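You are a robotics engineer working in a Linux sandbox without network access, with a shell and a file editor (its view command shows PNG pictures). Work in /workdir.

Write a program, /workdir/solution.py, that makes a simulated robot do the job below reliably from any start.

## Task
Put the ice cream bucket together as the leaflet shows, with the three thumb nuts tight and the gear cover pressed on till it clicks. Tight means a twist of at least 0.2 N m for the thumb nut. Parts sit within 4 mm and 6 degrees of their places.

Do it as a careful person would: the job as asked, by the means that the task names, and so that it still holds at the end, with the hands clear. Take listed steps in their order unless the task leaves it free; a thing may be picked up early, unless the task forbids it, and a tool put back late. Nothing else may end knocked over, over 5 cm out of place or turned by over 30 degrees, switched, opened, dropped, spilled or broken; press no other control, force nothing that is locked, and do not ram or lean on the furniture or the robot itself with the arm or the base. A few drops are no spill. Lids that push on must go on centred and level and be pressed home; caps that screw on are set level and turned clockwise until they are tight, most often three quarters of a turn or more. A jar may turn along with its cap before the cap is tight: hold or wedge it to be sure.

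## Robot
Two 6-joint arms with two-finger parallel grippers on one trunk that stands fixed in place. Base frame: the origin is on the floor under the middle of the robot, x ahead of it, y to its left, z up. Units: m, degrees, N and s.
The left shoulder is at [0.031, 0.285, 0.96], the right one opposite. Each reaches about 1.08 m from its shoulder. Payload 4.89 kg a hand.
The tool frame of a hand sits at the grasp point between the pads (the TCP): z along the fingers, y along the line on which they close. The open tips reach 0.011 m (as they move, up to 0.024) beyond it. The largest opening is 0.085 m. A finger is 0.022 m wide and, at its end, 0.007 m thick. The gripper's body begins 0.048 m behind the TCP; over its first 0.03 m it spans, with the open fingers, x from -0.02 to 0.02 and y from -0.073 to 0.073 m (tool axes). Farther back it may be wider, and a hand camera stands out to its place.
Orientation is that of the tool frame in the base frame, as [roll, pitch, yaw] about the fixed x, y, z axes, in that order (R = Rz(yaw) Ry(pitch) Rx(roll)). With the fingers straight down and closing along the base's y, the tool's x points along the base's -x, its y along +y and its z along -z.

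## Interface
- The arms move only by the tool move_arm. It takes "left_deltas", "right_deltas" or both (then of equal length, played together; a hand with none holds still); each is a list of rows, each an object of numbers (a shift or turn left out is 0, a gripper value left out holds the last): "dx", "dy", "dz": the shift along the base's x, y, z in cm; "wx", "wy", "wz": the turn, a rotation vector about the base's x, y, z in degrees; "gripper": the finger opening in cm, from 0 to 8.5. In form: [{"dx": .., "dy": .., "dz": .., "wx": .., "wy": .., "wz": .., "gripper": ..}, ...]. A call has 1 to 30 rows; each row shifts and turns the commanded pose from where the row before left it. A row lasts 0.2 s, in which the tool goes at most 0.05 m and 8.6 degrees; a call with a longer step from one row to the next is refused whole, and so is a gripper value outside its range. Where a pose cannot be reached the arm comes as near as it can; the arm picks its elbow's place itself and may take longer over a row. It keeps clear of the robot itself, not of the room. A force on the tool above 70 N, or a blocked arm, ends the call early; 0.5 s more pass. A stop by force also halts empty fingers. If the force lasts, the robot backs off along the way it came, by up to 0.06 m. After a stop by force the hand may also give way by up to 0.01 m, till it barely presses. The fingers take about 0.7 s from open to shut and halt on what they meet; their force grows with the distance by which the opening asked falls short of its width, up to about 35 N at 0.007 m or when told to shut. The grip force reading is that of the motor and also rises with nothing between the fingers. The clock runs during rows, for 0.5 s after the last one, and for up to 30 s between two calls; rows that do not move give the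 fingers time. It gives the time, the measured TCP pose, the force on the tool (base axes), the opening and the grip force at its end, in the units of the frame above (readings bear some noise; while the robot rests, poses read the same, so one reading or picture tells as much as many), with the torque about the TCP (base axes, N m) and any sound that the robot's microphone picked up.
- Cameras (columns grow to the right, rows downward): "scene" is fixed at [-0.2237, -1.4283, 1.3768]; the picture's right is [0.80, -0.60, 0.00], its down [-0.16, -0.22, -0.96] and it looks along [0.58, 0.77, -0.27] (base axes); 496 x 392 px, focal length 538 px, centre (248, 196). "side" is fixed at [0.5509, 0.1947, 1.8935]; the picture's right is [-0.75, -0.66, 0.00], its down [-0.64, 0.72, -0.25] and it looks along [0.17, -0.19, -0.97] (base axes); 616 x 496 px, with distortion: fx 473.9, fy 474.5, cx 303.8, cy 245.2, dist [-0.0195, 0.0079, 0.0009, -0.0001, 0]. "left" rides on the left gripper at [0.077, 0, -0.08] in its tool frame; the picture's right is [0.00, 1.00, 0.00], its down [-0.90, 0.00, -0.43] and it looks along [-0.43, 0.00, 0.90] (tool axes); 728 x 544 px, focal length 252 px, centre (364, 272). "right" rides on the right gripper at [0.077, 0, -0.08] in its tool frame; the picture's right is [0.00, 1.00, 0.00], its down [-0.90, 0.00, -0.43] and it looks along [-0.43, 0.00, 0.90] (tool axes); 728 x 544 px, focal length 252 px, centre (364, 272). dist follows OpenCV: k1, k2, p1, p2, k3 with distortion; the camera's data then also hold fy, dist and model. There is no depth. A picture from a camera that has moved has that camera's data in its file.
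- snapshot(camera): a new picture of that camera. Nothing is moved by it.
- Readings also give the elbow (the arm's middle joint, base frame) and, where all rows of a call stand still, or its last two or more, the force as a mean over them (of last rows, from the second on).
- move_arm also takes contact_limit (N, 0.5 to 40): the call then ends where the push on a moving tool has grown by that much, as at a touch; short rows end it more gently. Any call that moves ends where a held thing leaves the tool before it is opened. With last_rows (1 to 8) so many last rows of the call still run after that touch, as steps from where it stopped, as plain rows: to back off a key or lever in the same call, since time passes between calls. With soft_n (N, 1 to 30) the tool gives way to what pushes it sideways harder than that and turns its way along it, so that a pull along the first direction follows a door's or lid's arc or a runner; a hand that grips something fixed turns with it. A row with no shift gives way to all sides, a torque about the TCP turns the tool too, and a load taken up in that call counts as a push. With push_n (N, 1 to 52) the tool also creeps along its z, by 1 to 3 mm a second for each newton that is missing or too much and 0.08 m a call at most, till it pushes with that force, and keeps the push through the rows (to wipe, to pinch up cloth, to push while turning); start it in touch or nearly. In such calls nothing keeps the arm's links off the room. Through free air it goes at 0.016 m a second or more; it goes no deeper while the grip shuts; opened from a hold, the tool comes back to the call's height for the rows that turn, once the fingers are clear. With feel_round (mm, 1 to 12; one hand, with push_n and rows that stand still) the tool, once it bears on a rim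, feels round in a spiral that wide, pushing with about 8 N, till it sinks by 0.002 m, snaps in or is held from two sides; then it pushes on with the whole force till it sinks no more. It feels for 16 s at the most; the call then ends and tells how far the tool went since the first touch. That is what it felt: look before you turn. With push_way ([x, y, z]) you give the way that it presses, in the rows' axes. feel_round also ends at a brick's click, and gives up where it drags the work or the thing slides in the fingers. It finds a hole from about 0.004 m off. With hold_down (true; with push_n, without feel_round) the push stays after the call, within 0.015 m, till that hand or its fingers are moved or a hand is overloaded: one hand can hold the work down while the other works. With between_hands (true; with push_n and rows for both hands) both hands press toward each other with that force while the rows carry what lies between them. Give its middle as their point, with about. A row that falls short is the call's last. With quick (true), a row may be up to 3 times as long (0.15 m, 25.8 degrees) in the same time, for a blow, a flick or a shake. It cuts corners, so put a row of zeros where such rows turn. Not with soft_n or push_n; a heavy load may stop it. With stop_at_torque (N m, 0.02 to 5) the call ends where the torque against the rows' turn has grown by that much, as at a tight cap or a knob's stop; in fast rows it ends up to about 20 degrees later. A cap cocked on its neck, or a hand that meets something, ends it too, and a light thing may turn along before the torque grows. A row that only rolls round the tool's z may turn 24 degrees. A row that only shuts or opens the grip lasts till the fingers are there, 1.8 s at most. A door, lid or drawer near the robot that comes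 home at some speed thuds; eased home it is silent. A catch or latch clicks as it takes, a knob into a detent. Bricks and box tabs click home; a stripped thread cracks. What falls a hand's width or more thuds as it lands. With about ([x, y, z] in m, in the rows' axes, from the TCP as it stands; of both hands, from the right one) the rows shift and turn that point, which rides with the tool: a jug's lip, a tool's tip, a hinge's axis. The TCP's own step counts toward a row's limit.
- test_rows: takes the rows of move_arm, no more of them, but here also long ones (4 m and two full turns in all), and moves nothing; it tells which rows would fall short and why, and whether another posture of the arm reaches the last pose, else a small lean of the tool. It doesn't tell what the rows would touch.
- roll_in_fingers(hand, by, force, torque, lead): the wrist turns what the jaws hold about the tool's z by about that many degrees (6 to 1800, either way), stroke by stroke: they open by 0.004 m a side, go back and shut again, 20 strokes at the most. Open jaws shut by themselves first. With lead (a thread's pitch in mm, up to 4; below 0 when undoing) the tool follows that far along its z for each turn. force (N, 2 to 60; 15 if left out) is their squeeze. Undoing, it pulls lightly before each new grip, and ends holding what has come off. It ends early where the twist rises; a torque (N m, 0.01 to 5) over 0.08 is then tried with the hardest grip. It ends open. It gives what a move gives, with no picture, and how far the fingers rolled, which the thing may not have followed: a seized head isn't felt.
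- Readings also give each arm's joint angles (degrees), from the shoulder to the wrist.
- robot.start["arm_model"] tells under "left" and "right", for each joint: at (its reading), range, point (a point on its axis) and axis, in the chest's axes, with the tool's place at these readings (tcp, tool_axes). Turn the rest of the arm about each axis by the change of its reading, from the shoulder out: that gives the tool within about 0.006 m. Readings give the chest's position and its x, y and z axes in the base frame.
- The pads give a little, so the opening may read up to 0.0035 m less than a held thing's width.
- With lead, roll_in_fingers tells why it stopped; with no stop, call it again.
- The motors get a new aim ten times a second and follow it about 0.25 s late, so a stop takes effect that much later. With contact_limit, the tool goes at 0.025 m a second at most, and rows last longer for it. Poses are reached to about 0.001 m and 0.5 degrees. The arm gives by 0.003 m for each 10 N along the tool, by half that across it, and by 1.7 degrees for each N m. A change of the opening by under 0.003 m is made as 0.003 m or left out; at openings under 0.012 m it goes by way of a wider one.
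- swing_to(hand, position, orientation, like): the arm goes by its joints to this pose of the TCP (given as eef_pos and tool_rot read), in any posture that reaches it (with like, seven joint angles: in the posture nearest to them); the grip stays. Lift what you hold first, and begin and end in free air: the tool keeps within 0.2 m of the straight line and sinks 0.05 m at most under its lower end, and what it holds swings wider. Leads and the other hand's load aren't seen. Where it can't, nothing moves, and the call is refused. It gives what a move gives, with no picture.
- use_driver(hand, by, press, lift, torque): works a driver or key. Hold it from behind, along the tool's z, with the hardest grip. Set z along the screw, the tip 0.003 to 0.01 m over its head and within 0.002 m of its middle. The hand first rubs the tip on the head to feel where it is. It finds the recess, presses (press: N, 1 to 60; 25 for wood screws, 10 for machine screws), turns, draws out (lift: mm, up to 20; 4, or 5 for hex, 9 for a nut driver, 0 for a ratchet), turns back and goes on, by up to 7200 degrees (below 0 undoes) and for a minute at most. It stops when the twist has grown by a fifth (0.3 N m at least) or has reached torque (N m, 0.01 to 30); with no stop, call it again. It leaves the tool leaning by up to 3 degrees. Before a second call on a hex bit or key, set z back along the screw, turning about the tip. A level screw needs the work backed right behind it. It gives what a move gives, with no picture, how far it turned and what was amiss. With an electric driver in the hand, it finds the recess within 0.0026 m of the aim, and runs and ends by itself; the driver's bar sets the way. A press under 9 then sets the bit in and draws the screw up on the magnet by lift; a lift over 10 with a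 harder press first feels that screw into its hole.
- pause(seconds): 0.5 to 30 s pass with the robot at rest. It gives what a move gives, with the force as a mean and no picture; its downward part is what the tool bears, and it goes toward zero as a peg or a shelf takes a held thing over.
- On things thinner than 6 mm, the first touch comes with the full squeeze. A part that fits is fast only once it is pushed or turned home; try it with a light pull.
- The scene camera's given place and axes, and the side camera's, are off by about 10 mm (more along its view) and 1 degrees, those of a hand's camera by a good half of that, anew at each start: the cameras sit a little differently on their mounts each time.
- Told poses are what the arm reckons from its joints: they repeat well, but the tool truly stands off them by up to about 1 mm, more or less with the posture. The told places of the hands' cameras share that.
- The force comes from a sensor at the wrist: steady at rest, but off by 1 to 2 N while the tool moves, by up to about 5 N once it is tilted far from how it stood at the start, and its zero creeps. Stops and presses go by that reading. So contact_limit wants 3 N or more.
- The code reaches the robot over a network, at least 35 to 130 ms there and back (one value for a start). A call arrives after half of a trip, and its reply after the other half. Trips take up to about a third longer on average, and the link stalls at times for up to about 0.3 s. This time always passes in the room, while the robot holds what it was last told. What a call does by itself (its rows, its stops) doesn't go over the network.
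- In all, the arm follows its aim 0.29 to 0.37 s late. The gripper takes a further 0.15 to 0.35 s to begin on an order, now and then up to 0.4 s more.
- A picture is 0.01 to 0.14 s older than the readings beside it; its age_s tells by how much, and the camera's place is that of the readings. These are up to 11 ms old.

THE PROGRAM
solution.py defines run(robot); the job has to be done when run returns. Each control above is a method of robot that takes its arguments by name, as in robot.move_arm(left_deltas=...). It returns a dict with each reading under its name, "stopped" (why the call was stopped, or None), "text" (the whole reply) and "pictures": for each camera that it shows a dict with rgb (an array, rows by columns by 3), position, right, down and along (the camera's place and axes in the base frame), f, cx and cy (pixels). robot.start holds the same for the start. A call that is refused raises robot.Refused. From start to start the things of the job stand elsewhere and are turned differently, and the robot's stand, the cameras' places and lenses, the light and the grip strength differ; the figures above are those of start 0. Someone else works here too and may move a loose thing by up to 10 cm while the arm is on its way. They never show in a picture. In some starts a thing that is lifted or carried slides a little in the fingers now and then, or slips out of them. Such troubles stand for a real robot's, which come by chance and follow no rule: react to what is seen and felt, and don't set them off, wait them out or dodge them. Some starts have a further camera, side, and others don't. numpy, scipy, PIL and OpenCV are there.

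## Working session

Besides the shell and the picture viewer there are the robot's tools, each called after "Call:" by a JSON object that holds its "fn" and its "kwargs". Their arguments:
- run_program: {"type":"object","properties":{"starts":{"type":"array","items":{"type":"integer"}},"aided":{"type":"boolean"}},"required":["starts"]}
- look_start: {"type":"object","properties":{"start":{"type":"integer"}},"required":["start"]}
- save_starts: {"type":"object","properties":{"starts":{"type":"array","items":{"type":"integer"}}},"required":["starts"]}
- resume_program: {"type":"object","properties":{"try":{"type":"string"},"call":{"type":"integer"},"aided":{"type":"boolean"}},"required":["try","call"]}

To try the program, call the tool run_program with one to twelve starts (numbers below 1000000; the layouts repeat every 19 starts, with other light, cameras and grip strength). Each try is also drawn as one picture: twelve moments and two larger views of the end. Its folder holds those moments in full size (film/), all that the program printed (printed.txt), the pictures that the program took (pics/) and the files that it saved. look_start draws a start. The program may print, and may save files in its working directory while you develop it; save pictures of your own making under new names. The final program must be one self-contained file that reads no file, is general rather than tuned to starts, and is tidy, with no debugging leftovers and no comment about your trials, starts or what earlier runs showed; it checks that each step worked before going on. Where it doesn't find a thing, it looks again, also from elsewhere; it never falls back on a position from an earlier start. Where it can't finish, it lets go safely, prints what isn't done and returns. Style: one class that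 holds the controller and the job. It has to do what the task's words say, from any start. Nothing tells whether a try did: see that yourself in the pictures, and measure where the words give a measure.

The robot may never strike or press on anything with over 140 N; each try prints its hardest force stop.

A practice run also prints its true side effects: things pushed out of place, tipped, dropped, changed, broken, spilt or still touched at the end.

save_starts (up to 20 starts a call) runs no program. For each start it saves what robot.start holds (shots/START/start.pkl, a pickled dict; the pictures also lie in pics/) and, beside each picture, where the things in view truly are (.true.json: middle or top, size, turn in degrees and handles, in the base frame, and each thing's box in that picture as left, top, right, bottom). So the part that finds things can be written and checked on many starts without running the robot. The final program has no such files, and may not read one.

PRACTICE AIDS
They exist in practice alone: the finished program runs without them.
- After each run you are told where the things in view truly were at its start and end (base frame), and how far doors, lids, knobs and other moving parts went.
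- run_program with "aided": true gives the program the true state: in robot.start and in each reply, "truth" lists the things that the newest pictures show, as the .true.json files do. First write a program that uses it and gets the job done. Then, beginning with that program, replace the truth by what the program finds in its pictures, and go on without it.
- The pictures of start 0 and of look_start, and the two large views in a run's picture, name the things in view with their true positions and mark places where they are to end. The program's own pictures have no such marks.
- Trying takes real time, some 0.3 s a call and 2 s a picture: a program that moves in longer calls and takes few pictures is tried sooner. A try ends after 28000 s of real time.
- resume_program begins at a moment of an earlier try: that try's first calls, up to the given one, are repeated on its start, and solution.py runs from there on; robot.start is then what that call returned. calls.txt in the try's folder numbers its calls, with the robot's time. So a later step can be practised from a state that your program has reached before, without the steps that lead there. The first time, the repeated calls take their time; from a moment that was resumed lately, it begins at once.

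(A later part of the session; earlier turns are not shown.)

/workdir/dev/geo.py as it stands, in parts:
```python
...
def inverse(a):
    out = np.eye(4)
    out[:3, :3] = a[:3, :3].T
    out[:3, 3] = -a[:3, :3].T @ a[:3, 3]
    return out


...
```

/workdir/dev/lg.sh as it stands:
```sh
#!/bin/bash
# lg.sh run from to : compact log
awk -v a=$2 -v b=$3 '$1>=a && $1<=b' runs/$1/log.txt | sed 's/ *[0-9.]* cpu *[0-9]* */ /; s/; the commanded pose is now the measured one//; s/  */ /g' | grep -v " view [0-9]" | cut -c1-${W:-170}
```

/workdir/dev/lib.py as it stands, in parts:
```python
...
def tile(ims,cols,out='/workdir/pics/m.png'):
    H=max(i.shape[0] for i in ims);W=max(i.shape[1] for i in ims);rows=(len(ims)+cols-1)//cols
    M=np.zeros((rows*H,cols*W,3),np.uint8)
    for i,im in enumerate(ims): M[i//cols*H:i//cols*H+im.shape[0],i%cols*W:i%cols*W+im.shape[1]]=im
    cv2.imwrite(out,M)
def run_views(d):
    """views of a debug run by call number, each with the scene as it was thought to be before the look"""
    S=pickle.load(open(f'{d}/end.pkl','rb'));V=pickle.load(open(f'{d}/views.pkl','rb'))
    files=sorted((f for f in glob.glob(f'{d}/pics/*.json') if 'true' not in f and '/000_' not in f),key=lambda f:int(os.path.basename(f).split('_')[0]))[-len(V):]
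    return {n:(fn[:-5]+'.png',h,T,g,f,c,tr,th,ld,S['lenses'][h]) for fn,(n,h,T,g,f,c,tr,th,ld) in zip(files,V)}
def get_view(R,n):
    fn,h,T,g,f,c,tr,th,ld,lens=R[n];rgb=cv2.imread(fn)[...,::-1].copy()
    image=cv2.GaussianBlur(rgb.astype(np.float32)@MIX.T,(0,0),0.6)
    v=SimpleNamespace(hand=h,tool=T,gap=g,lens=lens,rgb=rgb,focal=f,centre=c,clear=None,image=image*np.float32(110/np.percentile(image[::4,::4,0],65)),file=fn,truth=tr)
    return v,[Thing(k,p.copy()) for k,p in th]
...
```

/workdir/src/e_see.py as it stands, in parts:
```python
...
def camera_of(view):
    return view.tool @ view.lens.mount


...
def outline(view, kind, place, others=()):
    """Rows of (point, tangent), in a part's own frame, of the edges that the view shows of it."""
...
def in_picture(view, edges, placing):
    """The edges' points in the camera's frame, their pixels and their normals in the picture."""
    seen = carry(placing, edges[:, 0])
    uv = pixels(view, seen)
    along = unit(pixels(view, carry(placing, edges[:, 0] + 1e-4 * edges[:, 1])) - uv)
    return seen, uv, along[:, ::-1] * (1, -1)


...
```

View /workdir/runs/018_start53/film.png

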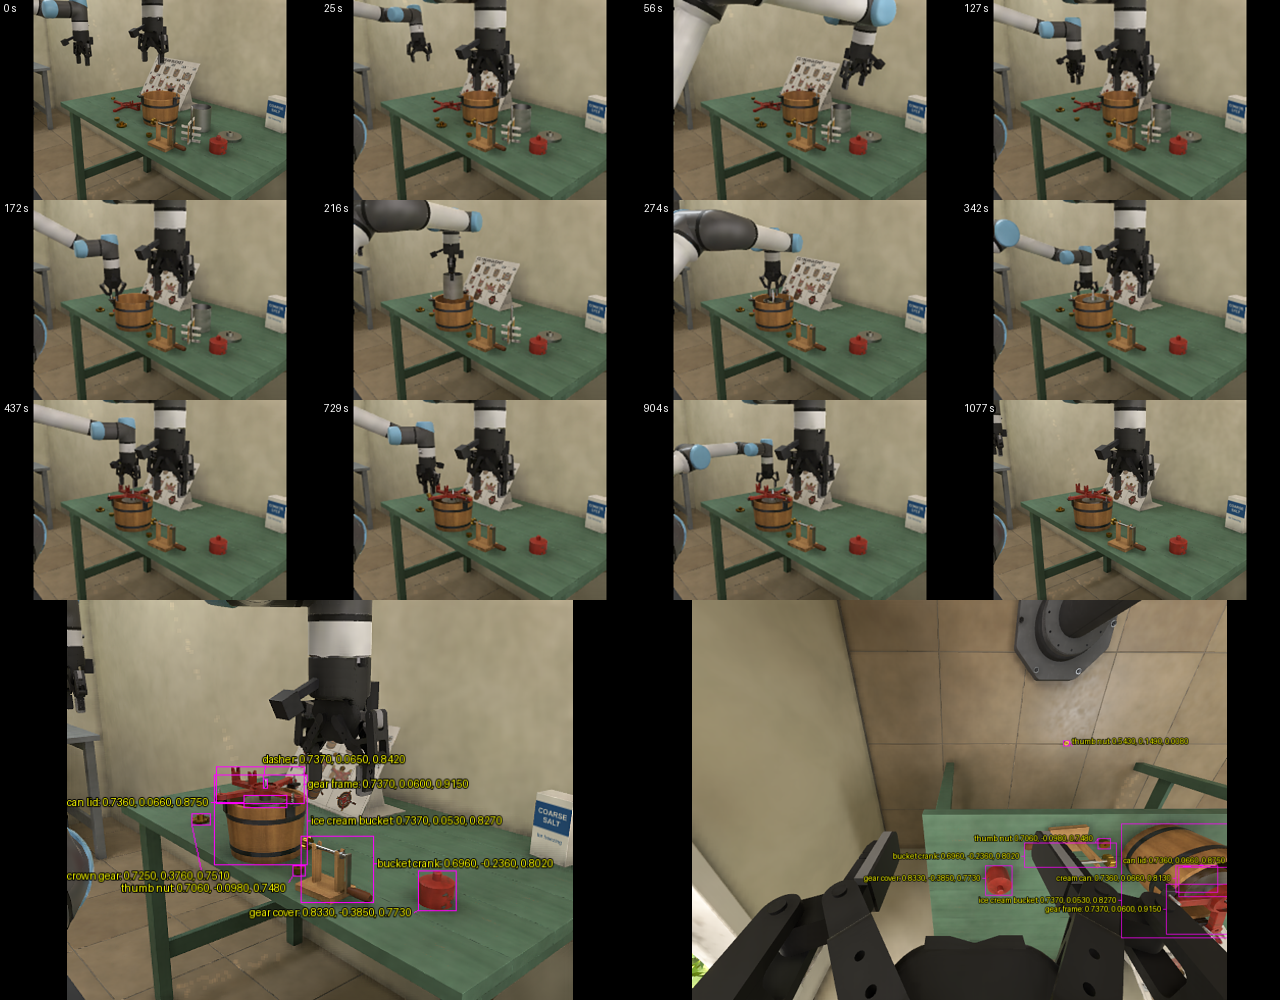

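```bash
cd /workdir; W=200 dev/lg.sh 018_start53 180 300
```

```text
 180 LOAD 0.69/932 moved [-0. -0. 0.] [0. 0. 0.] frame err [-3. -0.4 0.9] dyaw 0.7 lean 0.3/1
 180 ASM buc 0.73/212 can 0.84/39 das 0.00/0 lid 0.70/69 moved [-1. -0.5 0.4] [-0.1 -0. 0.1] bucket err [-2.5 -2.3 0.9] dyaw 0.7 lean 0.1/0
 181 move_arm l 5 {'contact_limit': 5} [739.1 64.8 943.3] gap 74.5 F [ 0.4 -1. -3.4] 
 182 LOAD 0.69/932 moved [ 0. -0. -0.] [ 0. -0. 0.] frame err [-3.7 -0.3 0.8] dyaw 0.7 lean 0.4/0
 182 ASM buc 0.77/210 can 0.81/38 das 0.00/0 lid 0.71/70 moved [-0.2 0.2 0.1] [-0. 0. -0.2] bucket err [-2.7 -2.1 1. ] dyaw 0.4 lean 0.1/0
 183 move_arm l 5 {'contact_limit': 5} [738.5 64.5 943.9] gap 74.5 F [ 0.4 -0.8 -3.4] 
 184 LOAD 0.70/932 moved [-0. 0. 0.] [-0. 0. -0.] frame err [-3. 0.2 0.3] dyaw 0.3 lean 0.4/0
 184 ASM buc 0.77/217 can 0.86/37 das 0.00/0 lid 0.70/69 moved [ 0.1 0. -0.1] [ 0.1 -0. -0. ] bucket err [-2.7 -2.1 0.9] dyaw 0.4 lean 0.1/0
 184 > line_up
 185 move_arm l 6 {'contact_limit': 5} [738.1 64.5 934.2] gap 74.5 F [ 0.2 -0.7 -2.7] 
 186 LOAD 0.70/932 moved [-0. -0. 0.] [0. 0. 0.] frame err [-3.6 0.3 0.6] dyaw 0.2 lean 0.3/1
 186 ASM buc 0.75/217 can 0.79/38 das 0.00/0 lid 0.71/70 moved [ 0.1 -0. 0.1] [-0. -0. 0.] bucket err [-2.6 -2.1 1. ] dyaw 0.4 lean 0.1/0
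 187 move_arm l 5 {'contact_limit': 5} [738.2 63.2 934.3] gap 74.5 F [ 0.4 -0.4 -3.8] 
 188 LOAD 0.69/934 moved [-0. 0. -0.] [ 0. -0. 0.] frame err [-3.4 -0. 0.8] dyaw 0.6 lean 0.2/0
 188 ASM buc 0.76/218 can 0.79/38 das 0.00/0 lid 0.71/67 moved [-0.2 -0. -0.1] [-0. 0. 0.] bucket err [-2.7 -2.1 0.9] dyaw 0.4 lean 0.1/0
 189 move_arm l 5 {'contact_limit': 5} [737.7 63.6 934.2] gap 74.5 F [ 0.7 -0.3 -3.5] 
 190 LOAD 0.70/934 moved [-0. -0. 0.] [0. 0. 0.] frame err [-3.2 -0.4 0.7] dyaw 0.6 lean 0.1/0
 190 ASM buc 0.75/219 can 0.81/37 das 0.00/0 lid 0.66/69 moved [-0.1 -0. 0. ] [-0. 0. -0.] bucket err [-2.8 -2.1 0.9] dyaw 0.4 lean 0.1/0
 190 > sink 0.026 0.0
 191 move_arm l 16 {'contact_limit': 5} [739. 63.9 929.2] gap 74.5 F [ 4.4 -0.6 -3.3] stopped in row 6 (left hand): the force on the tool changed by as much as was asked; the commanded pose now lies o
 192 move_arm l 8 {'contact_limit': 15} [737.6 63.8 947.7] gap 74.5 F [-0.3 -0.8 -3.1] 
 193 LOAD 0.69/1051 moved [-0.5 -0.1 0.1] [ 1. -7.3 0.8] frame err [-3.1 0.1 0.2] dyaw -0.1 lean 7.2/8
 193 ASM buc 0.76/225 can 0.72/35 das 0.00/0 lid 0.66/75 moved [-0.2 -0.1 0. ] [-0. -0. 0.1] bucket err [-2. -2.2 0.9] dyaw 0.5 lean 0.1/0
 193 > line_up
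 194 move_arm l 5 {'contact_limit': 5} [736.9 63.5 943.4] gap 74.5 F [-0.3 0.3 -3.1] 
 195 LOAD 0.69/1053 moved [0. 0. 0.] [ 0. 0. -0.] frame err [-3.1 0.3 0.4] dyaw 0.2 lean 0.2/1
 195 ASM buc 0.75/221 can 0.50/17 das 0.00/0 lid 0.79/62 moved [ 0.4 0.1 -0.4] [0. 0. 0.1] bucket err [-1.6 -2.2 0.6] dyaw 0.6 lean 0.1/0
 196 move_arm l 5 {'contact_limit': 5} [736.9 63.4 943.2] gap 74.5 F [-0.5 0.2 -3.3] 
 197 LOAD 0.70/1052 moved [ 0. -0. -0.] [-0. -0. 0.] frame err [-3.1 0.3 0.2] dyaw 0.7 lean 0.3/0
 197 ASM buc 0.75/226 can 0.40/15 das 0.00/0 lid 0.80/61 moved [-0. 0.1 -0. ] [ 0. -0. -0.] bucket err [-1.7 -2.1 0.5] dyaw 0.6 lean 0.1/0
 198 move_arm l 5 {'contact_limit': 5} [737.8 64.2 943.1] gap 74.5 F [-0.3 -0.1 -3.6] 
 199 LOAD 0.70/1052 moved [-0. -0. -0.] [ 0. -0. 0.] frame err [-3.5 0.3 0.2] dyaw 0.7 lean 0.3/0
 199 ASM buc 0.77/235 can 0.64/17 das 0.00/0 lid 0.75/60 moved [-0.1 0.1 0.1] [-0. 0. 0.] bucket err [-1.8 -2. 0.6] dyaw 0.6 lean 0.1/0
 199 > line_up
 200 move_arm l 6 {'contact_limit': 5} [736.5 62.2 934.5] gap 74.5 F [-0.4 0. -2.6] 
 201 LOAD 0.70/1052 moved [0. 0. 0.] [0. 0. 0.] frame err [-3.7 0.5 0.8] dyaw 0.7 lean 0.3/1
 201 ASM buc 0.77/247 can 0.52/16 das 0.00/8 lid 0.76/61 moved [-0. -0. 0.2] [-0. -0. -0.] bucket err [-1.8 -2. 0.8] dyaw 0.6 lean 0.1/0
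 202 move_arm l 5 {'contact_limit': 5} [736.2 62.7 934.2] gap 74.5 F [ 0.2 -0.2 -3. ] 
 203 LOAD 0.70/1052 moved [-0. 0. -0.] [-0. -0. -0.] frame err [-3.1 -0.2 0.4] dyaw 0.7 lean 0.2/0
 203 ASM buc 0.75/251 can 0.45/15 das 0.00/9 lid 0.77/60 moved [-0.2 -0.2 -0.2] [0. 0. 0.] bucket err [-2. -2.2 0.6] dyaw 0.6 lean 0.1/0
 204 move_arm l 5 {'contact_limit': 5} [736.5 62.7 934. ] gap 74.5 F [-0.3 0. -2.9] 
 205 LOAD 0.70/1052 moved [-0. -0. 0.] [ 0. -0. 0.] frame err [-3.7 -0.1 0.3] dyaw 0.2 lean 0.4/1
 205 ASM buc 0.78/252 can 0.43/16 das 0.00/10 lid 0.77/60 moved [0.2 0.1 0.1] [-0. 0. 0.] bucket err [-1.8 -2. 0.8] dyaw 0.6 lean 0.1/0
 205 > sink 0.026 0.0
 206 move_arm l 16 {'contact_limit': 5} [737.5 63.3 928.1] gap 74.5 F [ 3.2 -1.9 -4.2] stopped in row 6 (left hand): the force on the tool changed by as much as was asked; the commanded pose now lies 
 207 move_arm l 3 {'push_n': 7, 'feel_round': 3, 'push_way': [0, 0, -1]} [738.2 64.1 907.6] gap 72.8 F [-3.1 -0.2 -2.3] 
 208 move_arm l 5 {'contact_limit': 5} [738.3 64. 907.6] gap 72.8 F [-3.3 -0.1 0.3] stopped in row 1 (left hand): the force on the tool changed by as much as was asked; the commanded pose now lies on 
 208 > let_go
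 209 move_arm l 1 [738.2 64.1 907.6] gap 85.2 F [ 0.2 -0.2 0.4] 
 210 move_arm l 8 [736.5 60.6 952.5] gap 85.2 F [ 0.4 -0.5 0.2] 
 210 > confirm frame None
 211 move_arm l 15 [729.7 86.5 959.1] gap 85.2 F [ 0.6 -0.3 0.4] 
 213 move_arm l 28 [735.9 42.6 959.6] gap 85.2 F [ 0.3 -0.2 1.5] 
 214 ASM buc 0.54/428 can 0.50/43 das 0.16/57 lid 0.63/86 moved [-2.2 -0.3 -0.4] [0.1 0.1 0. ] bucket err [ 1.1 -2.5 0.3] dyaw 6.6 lean 0.0/0
 214 ASM buc 0.59/394 can 0.18/39 das 0.35/57 lid 0.50/93 moved [0.2 1.4 0.3] [-0.1 -0. 0.3] bucket err [ 1.4 -0.9 0.7] dyaw 6.9 lean 0.1/0
 214 SITS [ 3.6 0.5 -0.7] [ 0.8 1.1 -1.6] frame err [ 2.4 1. -1.2] dyaw 5.3 lean 1.3/0
 214 !! Mishap the frame does not sit right
 214 > free_hand
 214 > let_go
 215 move_arm l 1 [735.9 42.6 959.6] gap 85.2 F [-0.2 -0.2 1.2] 
 216 move_arm l 8 [ 735.5 42.6 1004.5] gap 85.2 F [ 0.3 -0.7 0.4] 
 216 > find_again frame
 217 > search_round frame 0.17
 218 move_arm l 6 [734.5 27.7 959.3] gap 85.2 F [ 0.2 -1. 0.4] 
 220 move_arm l 14 [706.7 55.2 959.1] gap 85.2 F [ 0.1 -0.7 0.7] 
 221 > fit frame None
 221 > take frame left tilt 0 cost 29
 222 move_arm l 15 [737.2 64.7 959.7] gap 85.2 F [ 0. -0.1 0.9] 
 223 CHECK 0.75/689 True moved [-0.2 -1.1 -0.1] frame err [-1.3 -1.3 1.4] dyaw -0.1 lean 0.2/0
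 223 ASM buc 0.71/386 can 0.71/29 das 0.17/55 lid 0.72/77 moved [-0.4 -1.2 0.4] [ 0.2 0. -0.7] bucket err [ 0.9 -2.5 1. ] dyaw 6.2 lean 0.1/0
 224 move_arm l 5 [736.6 63.9 959.7] gap 85.2 F [ 0.2 -0.3 1.2] 
 225 CHECK 0.74/684 True moved [ 0.2 -0.4 -0.1] frame err [-1.1 -1.7 1.3] dyaw -0.0 lean 0.2/0
 225 ASM buc 0.68/386 can 0.82/29 das 0.13/55 lid 0.71/79 moved [ 0.1 -0.3 -0.1] [ 0. 0. -0.3] bucket err [ 0.9 -2.7 0.9] dyaw 5.9 lean 0.1/0
 226 move_arm l 15 {'contact_limit': 6} [736.9 62.4 909.1] gap 85.2 F [-0.1 -0.4 0.4] 
 227 CHECK 0.65/1000 True moved [-0.1 0.1 -0.3] frame err [-1.2 -1.6 0.9] dyaw -0.0 lean 0.1/0
 227 ASM buc 0.68/314 can 0.73/40 das 0.14/52 lid 0.68/68 moved [-0.1 0.1 -0.1] [0. 0. 0.1] bucket err [ 0.9 -2.7 0.8] dyaw 6.0 lean 0.1/0
 228 move_arm l 1 [736.5 62.6 909.5] gap 74.5 F [1.8 5.2 1.4] 
 228 > lift 0.05
 229 move_arm l 9 [737. 62. 958.5] gap 74.5 F [ 0.8 -0.3 -3.5] 
 230 LOAD 0.68/960 moved [ 0.1 -0. 0.3] [-0.1 0.1 -0. ] frame err [-1.1 -1.5 0.8] dyaw 0.1 lean 0.1/0
 230 ASM buc 0.67/222 can 0.65/29 das 0.00/0 lid 0.67/73 moved [ 0.1 -0.1 0.1] [-0.1 0. 0. ] bucket err [ 1. -2.7 0.9] dyaw 6.0 lean 0.1/0
 230 > insert None 0.0
 231 move_arm l 6 [736.7 64.3 969.3] gap 74.5 F [ 0.2 -0.1 -3.3] 
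 232 LOAD 0.68/961 moved [-0. -0. 0.] [-0. -0.1 -0. ] frame err [-0.5 -1.2 1. ] dyaw 0.2 lean 0.2/0
 232 ASM buc 0.67/224 can 0.47/27 das 0.00/0 lid 0.65/74 moved [ 0.2 0.1 -0.2] [-0. 0. 0.4] bucket err [ 1.2 -2.6 0.7] dyaw 6.4 lean 0.1/0
 232 > line_up
 233 move_arm l 10 {'contact_limit': 5} [736.5 64.9 943.4] gap 74.5 F [-0.2 -0.1 -2.9] 
 234 LOAD 0.68/963 moved [-0. 0. 0.] [-0. -0. -0.] frame err [-0.8 -1.7 0.6] dyaw 0.7 lean 0.4/1
 234 ASM buc 0.68/219 can 0.77/38 das 0.00/0 lid 0.67/67 moved [-0.2 -0.1 0.2] [ 0. 0. -0.1] bucket err [ 1. -2.8 0.9] dyaw 6.3 lean 0.1/0
 235 move_arm l 5 {'contact_limit': 5} [736.8 63.7 944. ] gap 74.5 F [-0.1 -0.7 -3.1] 
 236 LOAD 0.67/963 moved [-0. -0. 0.] [ 0. -0. 0.] frame err [-0.7 -1.6 1.2] dyaw 0.2 lean 0.3/0
 236 ASM buc 0.71/215 can 0.84/33 das 0.00/0 lid 0.68/67 moved [ 0.1 0.2 -0.1] [-0. -0. 0.1] bucket err [ 1.1 -2.5 0.8] dyaw 6.4 lean 0.1/0
 237 move_arm l 5 {'contact_limit': 5} [736.7 63.6 944. ] gap 74.5 F [-0.1 -0.4 -3.2] 
 238 LOAD 0.67/963 moved [-0. -0. 0.] [-0. -0. -0.] frame err [-0.8 -1.6 1.1] dyaw 0.2 lean 0.3/0
 238 ASM buc 0.70/215 can 0.84/33 das 0.00/0 lid 0.68/67 moved [-0.1 0. -0.1] [ 0. 0. -0.] bucket err [ 1. -2.5 0.8] dyaw 6.4 lean 0.1/0
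 238 > line_up
 239 move_arm l 6 {'contact_limit': 5} [736. 64.4 934.4] gap 74.5 F [ 0.1 -0.8 -3.3] 
 240 LOAD 0.68/959 moved [-0. 0. 0.] [-0. 0. -0.] frame err [-1.1 -1. 0.7] dyaw 0.7 lean 0.5/1
 240 ASM buc 0.73/221 can 0.77/42 das 0.05/14 lid 0.61/67 moved [ 0.2 -0. 0.2] [0. 0. 0.1] bucket err [ 1.2 -2.6 1. ] dyaw 6.5 lean 0.1/0
 241 move_arm l 5 {'contact_limit': 5} [736.1 62.8 934. ] gap 74.5 F [ 0.1 0.2 -2.9] 
 242 LOAD 0.69/960 moved [ 0. -0. -0.] [0. 0. 0.] frame err [-1.2 -0.7 0.3] dyaw 0.7 lean 0.2/0
 242 ASM buc 0.70/227 can 0.69/37 das 0.06/11 lid 0.59/66 moved [-0.3 0. -0.1] [ 0. -0. -0.] bucket err [ 1. -2.6 0.8] dyaw 6.5 lean 0.1/0
 243 move_arm l 5 {'contact_limit': 5} [735.4 63.3 935.1] gap 74.5 F [ 0.2 -0.5 -2.3] 
 244 LOAD 0.68/960 moved [ 0. 0. -0.] [-0. 0. -0.] frame err [-0.7 -0.9 1.2] dyaw 0.2 lean 0.1/0
 244 ASM buc 0.69/222 can 0.72/41 das 0.06/12 lid 0.64/67 moved [ 0.2 0. -0. ] [-0. 0. -0.1] bucket err [ 1.1 -2.5 0.8] dyaw 6.4 lean 0.1/0
 244 > sink 0.026 0.0
 245 move_arm l 16 {'contact_limit': 5} [736.2 64.1 932.5] gap 74.5 F [ 0.5 -0.4 -2.1] stopped in row 4 (left hand): the force on the tool changed by as much as was asked; the commanded pose now lies 
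 246 move_arm l 8 {'contact_limit': 15} [736.5 64.2 947. ] gap 74.5 F [-0.1 0.1 -3.3] 
 247 LOAD 0.68/960 moved [ 0. -0. 0.] [ 0.1 0.2 -0. ] frame err [-0.7 -1.3 1.1] dyaw -0.3 lean 0.2/0
 247 ASM buc 0.69/220 can 0.74/33 das 0.00/0 lid 0.65/72 moved [ 0.1 -0.2 0. ] [-0. -0. -0.] bucket err [ 1.1 -2.7 0.8] dyaw 6.4 lean 0.1/0
 247 > line_up
 248 move_arm l 5 {'contact_limit': 5} [736.5 64.3 944.7] gap 74.5 F [ 0.1 0.1 -3.3] 
 249 LOAD 0.68/960 moved [-0. 0. 0.] [-0. 0. -0.] frame err [-0.7 -1.2 1. ] dyaw 0.2 lean 0.2/0
 249 ASM buc 0.71/214 can 0.72/35 das 0.00/0 lid 0.60/67 moved [-0. 0.1 0.1] [0. 0. 0.1] bucket err [ 1.1 -2.6 0.9] dyaw 6.5 lean 0.1/0
 250 move_arm l 5 {'contact_limit': 5} [736.4 64.3 943.6] gap 74.5 F [ 0.6 -0.5 -3.1] 
 251 LOAD 0.68/960 moved [ 0. -0. -0.] [-0. 0. 0.] frame err [-0.4 -1.2 1. ] dyaw -0.3 lean 0.2/0
 251 ASM buc 0.68/219 can 0.75/35 das 0.00/0 lid 0.61/67 moved [0.1 0. 0. ] [ 0. -0. -0.] bucket err [ 1.3 -2.6 0.9] dyaw 6.4 lean 0.1/0
 252 move_arm l 5 {'contact_limit': 5} [737.3 63.4 943.4] gap 74.5 F [ 0.3 -0.1 -3.8] 
 253 LOAD 0.69/960 moved [-0. -0. 0.] [ 0. -0. -0.] frame err [-0.7 -0.8 0.5] dyaw -0.3 lean 0.2/0
 253 ASM buc 0.70/220 can 0.55/33 das 0.00/0 lid 0.67/67 moved [-0.1 0. -0.1] [-0. -0. -0.] bucket err [ 1.1 -2.6 0.9] dyaw 6.4 lean 0.0/0
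 253 > line_up
 254 move_arm l 6 {'contact_limit': 5} [735.8 63.8 935.5] gap 74.5 F [ 0.4 0.1 -2.5] 
 255 LOAD 0.68/956 moved [ 0. 0. -0.] [-0. -0. -0.] frame err [-0.6 -1.4 0.5] dyaw 0.3 lean 0.3/0
 255 ASM buc 0.69/220 can 0.70/41 das 0.12/12 lid 0.60/67 moved [-0.1 0.2 0. ] [0.1 0. 0.1] bucket err [ 1.1 -2.4 0.9] dyaw 6.5 lean 0.1/0
 256 move_arm l 5 {'contact_limit': 5} [735.7 64. 934.2] gap 74.5 F [ 0.5 -0.7 -2.8] 
 257 LOAD 0.69/961 moved [0. 0. 0.] [-0. -0. -0.] frame err [-0.4 -1.2 0.5] dyaw 0.3 lean 0.5/1
 257 ASM buc 0.72/221 can 0.69/43 das 0.05/14 lid 0.57/67 moved [ 0.1 -0.1 0.1] [-0. -0. 0.1] bucket err [ 1.1 -2.5 0.9] dyaw 6.6 lean 0.1/0
 258 move_arm l 5 {'contact_limit': 5} [736.2 62.7 935.2] gap 74.5 F [-0.1 0.5 -3.1] 
 259 LOAD 0.67/957 moved [ 0. -0. -0.] [0. 0. 0.] frame err [-1.1 -0.7 0.5] dyaw -0.2 lean 0.2/0
 259 ASM buc 0.70/224 can 0.74/38 das 0.07/9 lid 0.62/67 moved [-0. -0.1 -0. ] [ 0. 0. -0.1] bucket err [ 1.1 -2.6 0.9] dyaw 6.5 lean 0.1/0
 259 > sink 0.026 0.0
 260 move_arm l 16 {'contact_limit': 5} [736.3 63.3 932.4] gap 74.5 F [ 0.5 -0.7 -3.1] stopped in row 5 (left hand): the force on the tool changed by as much as was asked; the commanded pose now lies 
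 261 move_arm l 3 {'push_n': 7, 'feel_round': 3, 'push_way': [0, 0, -1]} [736.3 63.5 909.4] gap 74.5 F [-0.4 0.2 -0.7] stopped in row 3 (left hand): it sank and bears again, or is held from two sides
 262 move_arm l 6 {'contact_limit': 5} [736.3 63.5 909.4] gap 74.5 F [-0.4 0. -1.5] stopped in row 3 (left hand): the force on the tool changed by as much as was asked; the commanded pose now lies on 
 262 > let_go
 263 move_arm l 1 [736.3 63.5 909.4] gap 84.8 F [-0.1 -0.6 0.6] 
 264 move_arm l 8 [737.2 62.7 954.3] gap 84.8 F [ 0.3 -0.7 0.2] 
 264 > confirm frame None
 265 move_arm l 15 [718.8 48.6 959.4] gap 84.8 F [ 0.1 -0.1 0.6] 
 267 move_arm l 14 [744.7 42.2 959.1] gap 84.8 F [0.1 0.1 0.5] 
 268 ASM buc 0.54/413 can 0.51/68 das 0.67/55 lid 0.28/90 moved [ 0.5 0.9 -0.3] [-0.1 0.1 0.1] bucket err [ 1.7 -1.5 0.7] dyaw 6.6 lean 0.2/0
 268 ASM buc 0.61/389 can 0.74/42 das 0.10/56 lid 0.56/94 moved [-0.6 0.6 -0.3] [-0.1 -0.1 0.5] bucket err [ 1. -0.8 0.4] dyaw 7.1 lean 0.1/0
 268 SITS [ 0. -1.2 1.8] [0.2 1. 0.8] frame err [-0.4 0.6 1.1] dyaw -0.1 lean 1.0/0
 268 > fit nut 75.0
 268 > take nut left tilt 0 cost 39
 269 move_arm l 27 [724.3 249.3 985.2] gap 46.1 F [ 0.2 -0.5 0. ] 
 270 CHECK 0.61/62 True moved [-0.6 -0.3 -0. ] nut err [-0.2 -1.7 0.5] lean 0.0/0
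 271 move_arm l 10 [724.3 249.2 818.9] gap 46.1 F [ 0.6 -0.3 0.5] 
 272 CHECK 0.88/67 True moved [-0.3 -0.6 -0. ] nut err [-0.5 -2.2 0.5] lean 0.0/0
 273 move_arm l 15 {'contact_limit': 6} [723.5 249. 768.5] gap 46.1 F [-0.3 -0.3 0. ] 
 274 CHECK 0.78/118 True moved [ 0. -0.2 0. ] nut err [-0.5 -2.4 0.5] lean 0.0/0
 275 move_arm l 1 [723.5 249. 768.6] gap 27.5 F [-0.4 -0.3 0.5] 
 275 > lift 0.05
 276 move_arm l 9 [722.7 249.2 818.4] gap 27.5 F [-0.4 -0.6 0.2] 
 277 LOAD 0.79/75 moved [-0.2 -0.2 -0.1] [ 0. 0.1 -0. ] nut err [-0.9 -2.3 0.2] lean 0.1/1
 277 > insert 75.0 -90.00000000000004
 278 move_arm l 15 [624. 84. 970.8] gap 27.5 F [ 0.4 -0.4 0. ] 
 279 LOAD 0.72/75 moved [ 0.1 -0.1 -0. ] [ 0.1 0.2 -0. ] nut err [-0.5 -2.6 -0.4] lean 0.2/1
 279 ASM buc 0.56/322 can 0.65/18 das 0.00/0 lid 0.37/65 fra 0.49/329 moved [ 0.1 -1. 0.2] [-0. -0.2 -0.1] bucket err [ 0.9 -1.8 0.5] dyaw 7.0 lean 0.2/0
 279 > line_up
 280 move_arm l 9 {'contact_limit': 5} [623.4 82. 945.8] gap 27.5 F [-0.4 -0.2 0.2] 
 281 LOAD 0.65/75 moved [-0.1 0.1 -0. ] [ 0. -0.2 0. ] nut err [-1. -2.2 -0.1] lean 0.1/1
 281 ASM buc 0.70/492 can 0.74/22 das 0.00/0 lid 0.54/82 fra 0.20/198 moved [ 0.2 -0.2 0.2] [-0. 0.2 0.4] bucket err [ 1.4 -1.9 0.7] dyaw 7.4 lean 0.2/0
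 282 move_arm l 5 {'contact_limit': 5} [624.3 81.3 945.4] gap 27.5 F [-0.1 -0.3 0.3] 
 283 LOAD 0.68/75 moved [ 0. -0. -0.1] [ 0. -0. 0.] nut err [-0.2 -1.8 -0.1] lean 0.1/1
 283 ASM buc 0.71/489 can 0.74/22 das 0.00/0 lid 0.61/82 fra 0.16/200 moved [0.1 0. 0.2] [0.1 0.1 0.3] bucket err [ 1.6 -2. 0.8] dyaw 7.7 lean 0.1/0
 284 move_arm l 5 {'contact_limit': 5} [624.4 81.3 946.5] gap 27.5 F [-0.4 -0.5 0.2] 
 285 LOAD 0.71/74 moved [-0. 0. -0.] [-0. -0.2 -0. ] nut err [-0.1 -1.9 -0.3] lean 0.2/1
 285 ASM buc 0.73/484 can 0.78/22 das 0.00/0 lid 0.67/82 fra 0.17/206 moved [-0. -0.1 -0.1] [0. 0. 0.2] bucket err [ 1.7 -2.1 0.8] dyaw 7.9 lean 0.1/0
 285 > sink 0.014 0.006
 286 move_arm l 10 {'contact_limit': 5} [624.1 79.9 939.3] gap 27.5 F [-0.4 -0.6 1.7] stopped in row 7 (left hand): the force on the tool changed by as much as was asked; the commanded pose now lies o
 286 > tighten nut 75.0
 287 roll_in_fingers l 0 {'hand': 'left', 'by': 1080, 'lead': 1.0, 'torque': 0.35} [620.2 81.7 940.1] gap 40.8 F [-0.1 -0.3 0.6] 
 288 roll_in_fingers l 0 {'hand': 'left', 'by': 1080, 'lead': 1.0, 'torque': 0.35} [619. 82.5 941.8] gap 40.8 F [ 0.2 -0.2 0. ] 
 289 roll_in_fingers l 0 {'hand': 'left', 'by': 1080, 'lead': 1.0, 'torque': 0.35} [618.6 82.7 942.4] gap 40.8 F [ 0.7 -0.2 0.4] 
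 290 roll_in_fingers l 0 {'hand': 'left', 'by': 1080, 'lead': 1.0, 'torque': 0.35} [619.6 82.8 946.5] gap 0.0 F [ 0.2 0.4 -0.4] the force on the tool passed its limit at 70 N (the readings are from af
 291 roll_in_fingers l 0 {'hand': 'left', 'by': 1080, 'lead': 1.0, 'torque': 0.35} [619.6 82.8 946.3] gap 0.0 F [1. 0.5 0.2] the jaws are shut, and hold nothing
 291 !! Mishap the nut does not get tight
 291 > free_hand
 291 > let_go
 292 move_arm l 1 [619.6 82.8 946.4] gap 21.9 F [0.8 0.4 0.2] 
 293 move_arm l 8 [618.8 83.4 990.8] gap 21.9 F [-0.4 0.1 -0.6] 
 293 > find_again nut
 294 > search_round nut 0.17
 295 move_arm l 5 [592.5 72.6 974.6] gap 85.2 F [0.5 0.1 0.3] 
 297 move_arm l 15 [607.6 107.5 975.2] gap 85.2 F [0.3 0.1 0.2] 
 298 > search_near nut 0.17
 299 move_arm l 14 [646.6 104.6 974.2] gap 85.2 F [-0.1 0.4 -0.1] 
 300 > search_near nut 0.17
```

```bash
cd /workdir; cat src/b_parts.py; cat dev/lib.py
```

```text
# ---------------------------------------------------------------- the parts, each about the middle of its foot

STUDS = (75.0, 180.0, -75.0)
STUD_CIRCLE = 113.0


def forks(places, foot, seat):
    """Posts with a notch on top, for the crank's shaft."""
    solids = []
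    for x in places:
        solids.append(box((x - 3.9, x + 3.9), (-10.9, 10.9), (foot, seat)))
        solids += [box((x - 3.9, x + 3.9), ys, (seat, seat + 13.5)) for ys in ((-10.9, -5.3), (5.3, 10.9))]
    return solids


def part_solids():
    def hoop(z):
        radius = 88.3 + 11.9 * np.array([z, z + 13.2]) / 139.5
        return rod((0, 0, z), 13.2, radius, radius - 1)

    def lug(yaw):
        return [box((98.7, 124.7), (-12.8, 12.8), (145.4, 150.8), yaw), rod((STUD_CIRCLE, 0, 150.8), 23.4, 2.6, yaw=yaw)]

    bucket = [rod((0, 0, 0), 139.5, (88.1, 100), (76.5, 88.7)), rod((0, 0, 0), 15, 80), hoop(16.2), hoop(98)]
    frame = [rod((0, 0, 0), 11, 37.1, 5.8), rod((0, 0, 11), 6.2, 31.6, 27.4),
             box((35, 114), (-10.6, 10.6), (0, 10))] + forks((46, 110.1), 10, 30.8)
    for yaw in STUDS:
        bucket += lug(yaw)
        frame += [box((35, 106), (-9.7, 9.7), (0, 10), yaw), rod((STUD_CIRCLE, 0, 0), 11.1, 12, 3.6, yaw=yaw)]
    dasher = [rod((0, 0, 0), 160.1, 4.9), rod((0, 0, 160.1), 4.3, (4.9, 3))]
    dasher += [box((-43.7, 43.7), (-2.1, 2.1), (z, z + 11.7)) for z in (0, 87.6)]
    dasher += [box((-2.1, 2.1), (-43.7, 43.7), (z, z + 11.5)) for z in (0, 29.8, 59.8)]
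    dasher += [box((34.1, 43.7), (-1.7, 1.7), (11.7, 87.6), yaw) for yaw in (0, 180)]
    crank = [rod((x, 0, z), length, radius, along='x') for x, z, length, radius in (
        (14.1, 0, 11.1, 13.4), (25.2, 0, 105.5, 3.8), (100.5, 0, 4.2, 7.3), (115.5, 0, 4.2, 7.3),
        (135.7, -70, 20, (6.7, 9.7)), (155.7, -70, 28.3, 9.7), (184, -70, 7, (9.7, 6.5)))]
    return dict(
        bucket=bucket, lug=lug(0), frame=frame, dasher=dasher,
        crank=crank + [box((130.7, 135.7), (-6.3, 6.3), (-77.3, 6.8))],
        rest=[box((-50.8, 50.8), (-39.7, 39.7), (0, 14.5))] + forks((-25.1, 38.9), 14.5, 90),
        can=[rod((0, 0, 0), 114.3, 48.1, 45.2), rod((0, 0, 0), 3, 45.2)],
        lid=[rod((0, 0, 0), 12.1, 52.4, 5.6), rod((0, 0, 12.1), 16.1, 14.9, 5.6)],
        nut=[rod((0, 0, 4.8), 11.6, 13.5, 2.9), rod((0, 0, 0), 4.8, 7.7, 2.9)],
        gear=[rod((0, 0, 0), 6.6, 26.1, 4.9), rod((0, 0, 6.6), 14.5, 10.5, 4.9)],
        cover=[rod((0, 0, 0), 44.3, 35.7), rod((0, 0, 44.3), 19.1, 9)],
        pads=[box((-10.3, 11.4), ys, (-26, 11.1)) for ys in ((42.5, 49), (-49, -42.5))])


SOLIDS = part_solids()
SKINS = {kind: skin_of(solids, 0.007) for kind, solids in SOLIDS.items()}
BOUNDS = {kind: (skin.min(0), skin.max(0)) for kind, skin in SKINS.items()}
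HULLS = {kind: box(*(1000 * np.array(bounds).T + (-1, 1))) for kind, bounds in BOUNDS.items()}


def resting(kind, turned):
    """The pose in which a part that is turned so lies on the plane z = 0, with its middle over the origin."""
    turned = pose(-turned[:3, 3]) @ turned
    x, y, _ = carry(turned, np.mean(BOUNDS[kind], axis=0))
    return pose((-x, -y, -carry(turned, SKINS[kind])[:, 2].min())) @ turned


UPRIGHT = {kind: resting(kind, pose(pitch=-29 * (kind == 'crank'))) for kind in SOLIDS}
CRANK_ON_REST = pose((-0.1025, 0, 0.0942))
NUT_OVERTURNED = pose(UP * BOUNDS['nut'][1][2], pitch=180)
LYING = {kind: [resting(kind, turned) for turned in turns] for kind, turns in dict(
    can=[pose(pitch=90)],
    dasher=[pose(pitch=90) @ pose(yaw=yaw) for yaw in (45, -45)],
    lid=[pose(pitch=90)],
    nut=[pose(pitch=lean) for lean in (90, 180)],
    gear=[pose(pitch=lean) for lean in (90, 137, 180)],
    crank=[pose(roll=roll) for roll in (87, -87)],
    cover=[pose(pitch=lean) for lean in (90, 145)]).items()}
import os,sys,glob,pickle,json,time
os.environ.setdefault('OPENBLAS_NUM_THREADS','1')
for f in sorted(glob.glob('/workdir/src/[a-e]_*.py')): exec(compile(open(f).read(),f,'exec'))
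np.set_printoptions(precision=2,suppress=True,linewidth=200)
NAMES={'ice cream bucket':'bucket','cream can':'can','dasher':'dasher','can lid':'lid','gear frame':'frame','crown gear':'gear','bucket crank':'crank','gear cover':'cover','thumb nut':'nut','crank rest':'rest'}
MID={'bucket':(-0.013,0,0.0875),'can':(0,0,0.0575),'dasher':(0,0,0.0825),'lid':(0,0,0.0145),'frame':(-0.0045,0,0.023),'gear':(0,0,0.011),'cover':(0,0,0.033),'nut':(0,0,0.0085),'rest':(0,0,0.052),'crank':(0.1025,0,-0.0325)}
def true_pose(t):
    n=NAMES[t['name']]
    T=pose(t['centre'],t['yaw'],-t['tilt'] if n=='crank' else 0)@pose(-np.array(MID[n]))
    if n!='crank' and t['foot_top_z'][0]==0.74: T[2,3]=0.74
    r=Thing(n,T);r.raw=t;return r
def true_things(s):
    seen={}
    for f in glob.glob(f'/workdir/shots/{s%19}/pics/*.true.json'):
        for t in json.load(open(f))['things']:
            if t['name'] in NAMES: seen[(t['name'],tuple(t['centre']))]=t
    return [true_pose(t) for k,t in sorted(seen.items())]
def tool_of(now,hand):
    r,p,y=now[hand+'_tool_rot'];return pose(now[hand+'_eef_pos'],y,p,r)
def new_lens(D,hand):
    told=inverse(tool_of(D['last'],hand))@told_camera(D['pic']);return SimpleNamespace(told=told,mount=told.copy())
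def load_view(f,lenses,hand=None):
    D=pickle.load(open(f,'rb'))
    hand=min(HANDS,key=lambda h:np.linalg.norm(np.array(D['last'][h+'_eef_pos'])-D['pic']['position']))
    if hand not in lenses: lenses[hand]=new_lens(D,hand)
    v=make_view(D['pic'],hand,D['last'][hand+'_finger_gap'],lenses[hand]);v.file=f;v.truth=D['truth'];return v
def survey_views(s,lenses): return [load_view(f,lenses) for f in sorted(glob.glob(f'/workdir/runs/011_start{s}/[lr]0?.pkl'))]
STARTS=(20,22,23,24,25,26,27,28,29,33)
def draw(view,kind,place,others=(),size=440,pad=8):
    E=outline(view,kind,place,others);uv=in_picture(view,E,inverse(camera_of(view))@place)[1]
    if not len(E): return np.zeros((size,size,3),np.uint8)
    met=pulls(view,E,place,2).met
    lo,hi=uv.min(0),uv.max(0);m=(lo+hi)/2;half=max((hi-lo).max()/2+pad,20);k=size/2/half
    A=np.array([[k,0,size/2-k*m[0]],[0,k,size/2-k*m[1]]]);im=cv2.warpAffine(view.rgb[...,::-1].copy(),A,(size,size),flags=cv2.INTER_CUBIC)
    im=(255*(im/255.)**0.8).astype(np.uint8)
    for p,ok in zip(uv@A[:,:2].T+A[:,2],met):
        x,y=int(p[0]+.5),int(p[1]+.5)
        if 1<=x<size-1 and 1<=y<size-1: im[y-1:y+1,x-1:x+1]=(255,255,0) if ok else (255,0,255)
    return im
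def tile(ims,cols,out='/workdir/pics/m.png'):
    H=max(i.shape[0] for i in ims);W=max(i.shape[1] for i in ims);rows=(len(ims)+cols-1)//cols
    M=np.zeros((rows*H,cols*W,3),np.uint8)
    for i,im in enumerate(ims): M[i//cols*H:i//cols*H+im.shape[0],i%cols*W:i%cols*W+im.shape[1]]=im
    cv2.imwrite(out,M)
def run_views(d):
    """views of a debug run by call number, each with the scene as it was thought to be before the look"""
    S=pickle.load(open(f'{d}/end.pkl','rb'));V=pickle.load(open(f'{d}/views.pkl','rb'))
    files=sorted((f for f in glob.glob(f'{d}/pics/*.json') if 'true' not in f and '/000_' not in f),key=lambda f:int(os.path.basename(f).split('_')[0]))[-len(V):]
    return {n:(fn[:-5]+'.png',h,T,g,f,c,tr,th,ld,S['lenses'][h]) for fn,(n,h,T,g,f,c,tr,th,ld) in zip(files,V)}
def get_view(R,n):
    fn,h,T,g,f,c,tr,th,ld,lens=R[n];rgb=cv2.imread(fn)[...,::-1].copy()
    image=cv2.GaussianBlur(rgb.astype(np.float32)@MIX.T,(0,0),0.6)
    v=SimpleNamespace(hand=h,tool=T,gap=g,lens=lens,rgb=rgb,focal=f,centre=c,clear=None,image=image*np.float32(110/np.percentile(image[::4,::4,0],65)),file=fn,truth=tr)
    return v,[Thing(k,p.copy()) for k,p in th]
def pick(th,kind,near=None):
    c=[t for t in th if t.kind==kind];t=c[0] if near is None else min(c,key=lambda t:np.linalg.norm(t.pose[:2,3]-near))
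    return t,[o for o in th if o is not t]

def pic_files(d): return sorted((f for f in glob.glob(f'{d}/pics/*.json') if 'true' not in f and '/000_' not in f),key=lambda f:int(os.path.basename(f).split('_')[0]))
def picture_of(f):
    p=json.load(open(f));p['rgb']=cv2.imread(f[:-4]+'png')[...,::-1].copy();return p
def told_mounts():
    st=pickle.load(open('/workdir/shots/0/start.pkl','rb'));out={}
    for h in HANDS:
        told=inverse(tool_of(st,h))@told_camera(st['pictures'][h]);out[h]=SimpleNamespace(told=told,mount=told.copy())
    return out
def replay_views(d,first=0,count=14,lenses=None):
    lenses=lenses or told_mounts();V=[]
    for f in pic_files(d)[first:first+count]:
        h='left' if f.endswith('left.json') else 'right';v=make_view(picture_of(f),h,0.085,lenses[h]);v.file=f;V.append(v)
    return V,lenses
```

```bash
cd /workdir; W=200 dev/lg.sh 018_start53 95 180 | grep -v "^ *[0-9]* *move_arm\|CHECK" | cut -c1-190 | tail -50; cat > /tmp/v.py <<'E'
exec(open('/workdir/dev/lib.py').read())
R=run_views('/workdir/runs/018_start53')
ims=[]
for n in (190,193,205,212):
    v,th=get_view(R,n);im=v.rgb[...,::-1].copy()
    for t in th:
        if t.kind in('bucket','frame'):
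            E=outline(v,t.kind,t.pose,[o for o in th if o is not t]);uv=in_picture(v,E,inverse(camera_of(v))@t.pose)[1]
            for p in uv:
                x,y=int(p[0]+.5),int(p[1]+.5)
                if 0<=x<728 and 0<=y<544: im[y,x]=(255,255,0) if t.kind=='bucket' else (0,255,0)
    ims.append(im)
tile(ims,2)
E
python /tmp/v.py
```

```text
 124 LOAD 0.81/542 moved [-0.1 -0.1 0.1] [0. 0. 0.] dasher err [ 0.2 -1.1 0.2] dyaw -0.0 lean 0.2/0
 124 ASM buc 0.80/372 can 0.86/154 moved [-0. -0.1 -0. ] [-0. 0. 0.] bucket err [ 0.2 -2.1 0.6] dyaw 0.2 lean 0.0/0
 126 LOAD 0.82/543 moved [-0. -0. 0.1] [ 0. -0. 0.] dasher err [-0. -0.6 -0.1] dyaw 0.5 lean 0.3/0
 126 ASM buc 0.78/371 can 0.89/152 moved [ 0. -0. 0.] [ 0. -0. -0.] bucket err [ 0.2 -2.1 0.6] dyaw 0.2 lean 0.0/0
 128 LOAD 0.82/543 moved [ 0. -0. 0.] [0. 0. 0.] dasher err [ 0.2 -1.2 -0.6] dyaw 0.5 lean 0.3/0
 128 ASM buc 0.81/370 can 0.87/153 moved [ 0. -0.2 -0.1] [0. 0. 0.] bucket err [ 0.2 -2.3 0.5] dyaw 0.3 lean 0.0/0
 128 > sink 0.113 0.0
 129 > let_go
 131 > confirm dasher None
 135 ASM buc 0.76/528 can 0.92/302 moved [-0.1 0.6 0.2] [ 0.1 -0.1 -0.1] bucket err [-0.1 -1.9 0.7] dyaw 0.2 lean 0.2/0
 135 ASM buc 0.81/559 can 0.96/302 moved [0.1 0.7 0.1] [-0.1 -0. 0.1] bucket err [-0. -1. 0.8] dyaw 0.3 lean 0.1/0
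 135 SITS [ 0.9 -0.7 -0.7] [-0.1 -0.1 -0.2] dasher err [ 0.4 0.7 -0.4] dyaw 0.0 lean 0.1/0
 135 > fit lid None
 135 > take lid right tilt 10 cost 43
 142 > lift 0.05
 144 LOAD 0.86/168 moved [-0.4 -0. 0.2] [ 0.1 -0.2 -0. ] lid err [ 0.5 0.3 -0.3] lean 0.2/0
 144 > insert None -60.00000000000003
 146 LOAD 0.86/168 moved [-0. 0. 0.] [-0. -0. 0.] lid err [ 0.3 -0.2 0. ] lean 0.2/0
 146 ASM buc 0.75/421 can 0.80/196 das 0.71/160 moved [-0.4 -0.7 -0.4] [ 0. 0.1 -0.1] bucket err [-0.3 -1.8 0.4] dyaw 0.2 lean 0.1/0
 146 > line_up
 148 LOAD 0.84/168 moved [ 0. 0. -0.] [-0. -0. 0.] lid err [-0. -0.7 -0. ] lean 0.5/0
 148 ASM buc 0.74/434 can 0.92/182 das 0.74/85 moved [-0.1 0.1 0.1] [-0. -0. -0.] bucket err [-0.4 -1.7 0.5] dyaw 0.1 lean 0.1/0
 150 LOAD 0.83/168 moved [-0. -0. 0.] [ 0. 0. -0.] lid err [-0.4 -0.8 0.4] lean 0.2/0
 150 ASM buc 0.77/434 can 0.90/181 das 0.68/83 moved [ 0.2 -0.1 -0.1] [-0. -0. -0.] bucket err [-0.3 -1.8 0.4] dyaw 0.1 lean 0.1/0
 152 LOAD 0.85/167 moved [ 0. -0. 0.] [ 0. -0. -0.] lid err [-0.2 -0.6 0.3] lean 0.3/0
 152 ASM buc 0.76/434 can 0.92/182 das 0.70/86 moved [-0. 0. 0.] [0. 0. 0.] bucket err [-0.2 -1.8 0.4] dyaw 0.2 lean 0.1/0
 152 > line_up
 154 LOAD 0.79/152 moved [ 0. 0. -0.] [ 0. 0. -0.] lid err [-0.5 -0.4 -0.1] lean 0.2/0
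 154 ASM buc 0.72/473 can 0.86/87 das 0.36/53 moved [ 0. -0.1 -0.1] [ 0. -0.1 -0. ] bucket err [-0.4 -1.8 0.3] dyaw 0.2 lean 0.2/0
 156 LOAD 0.81/152 moved [ 0. 0. -0.] [ 0. 0. -0.] lid err [-0.6 -0.2 -0.2] lean 0.3/0
 156 ASM buc 0.74/471 can 0.89/89 das 0.28/53 moved [-0.2 0.1 0.1] [-0. -0. -0.] bucket err [-0.7 -1.7 0.4] dyaw 0.1 lean 0.2/0
 158 LOAD 0.77/153 moved [-0. -0. 0.] [-0. -0. 0.] lid err [ 0.1 -0.7 -0.4] lean 0.3/0
 158 ASM buc 0.72/467 can 0.84/86 das 0.34/54 moved [ 0.3 -0. -0. ] [-0. -0. 0.] bucket err [-0.4 -1.7 0.4] dyaw 0.1 lean 0.2/0
 158 > sink 0.012 0.0
 159 > let_go
 161 > confirm lid None
 165 ASM buc 0.81/581 can 0.77/68 das 0.57/64 moved [-0.1 0.2 0.4] [-0. 0.1 -0. ] bucket err [-0.4 -1.5 0.8] dyaw 0.1 lean 0.1/0
 165 ASM buc 0.82/452 can 0.93/68 das 0.48/66 moved [0.3 0.5 0. ] [-0.1 0.1 0.1] bucket err [ 0. -0.9 0.8] dyaw 0.2 lean 0.1/0
 165 SITS [-0.8 -0.7 0.1] [ 0.3 -0.4 -60. ] lid err [-0.1 -0.3 0.4] lean 0.5/0
 165 > fit frame None
 165 > take frame left tilt 0 cost 40
 165 > park
 173 > lift 0.05
 175 LOAD 0.71/934 moved [ 1. -0.2 0.2] [-0.1 0.1 0.1] frame err [ 1.1 -0.1 0.6] dyaw 0.3 lean 0.2/0
 175 > insert None 0.0
 178 LOAD 0.69/931 moved [ 0. 0.1 -0.1] [0. 0. 0.] frame err [-3.7 0.1 1.1] dyaw 0.3 lean 0.2/0
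 178 ASM buc 0.45/219 can 0.52/39 das 0.00/0 lid 0.38/74 moved [-1.7 -1. -0.3] [0. 0.1 0.4] bucket err [-1.5 -1.8 0.5] dyaw 0.6 lean 0.0/0
 178 > line_up
 180 LOAD 0.69/932 moved [-0. -0. 0.] [0. 0. 0.] frame err [-3. -0.4 0.9] dyaw 0.7 lean 0.3/1
 180 ASM buc 0.73/212 can 0.84/39 das 0.00/0 lid 0.70/69 moved [-1. -0.5 0.4] [-0.1 -0. 0.1] bucket err [-2.5 -2.3 0.9] dyaw 0.7 lean 0.1/0
```

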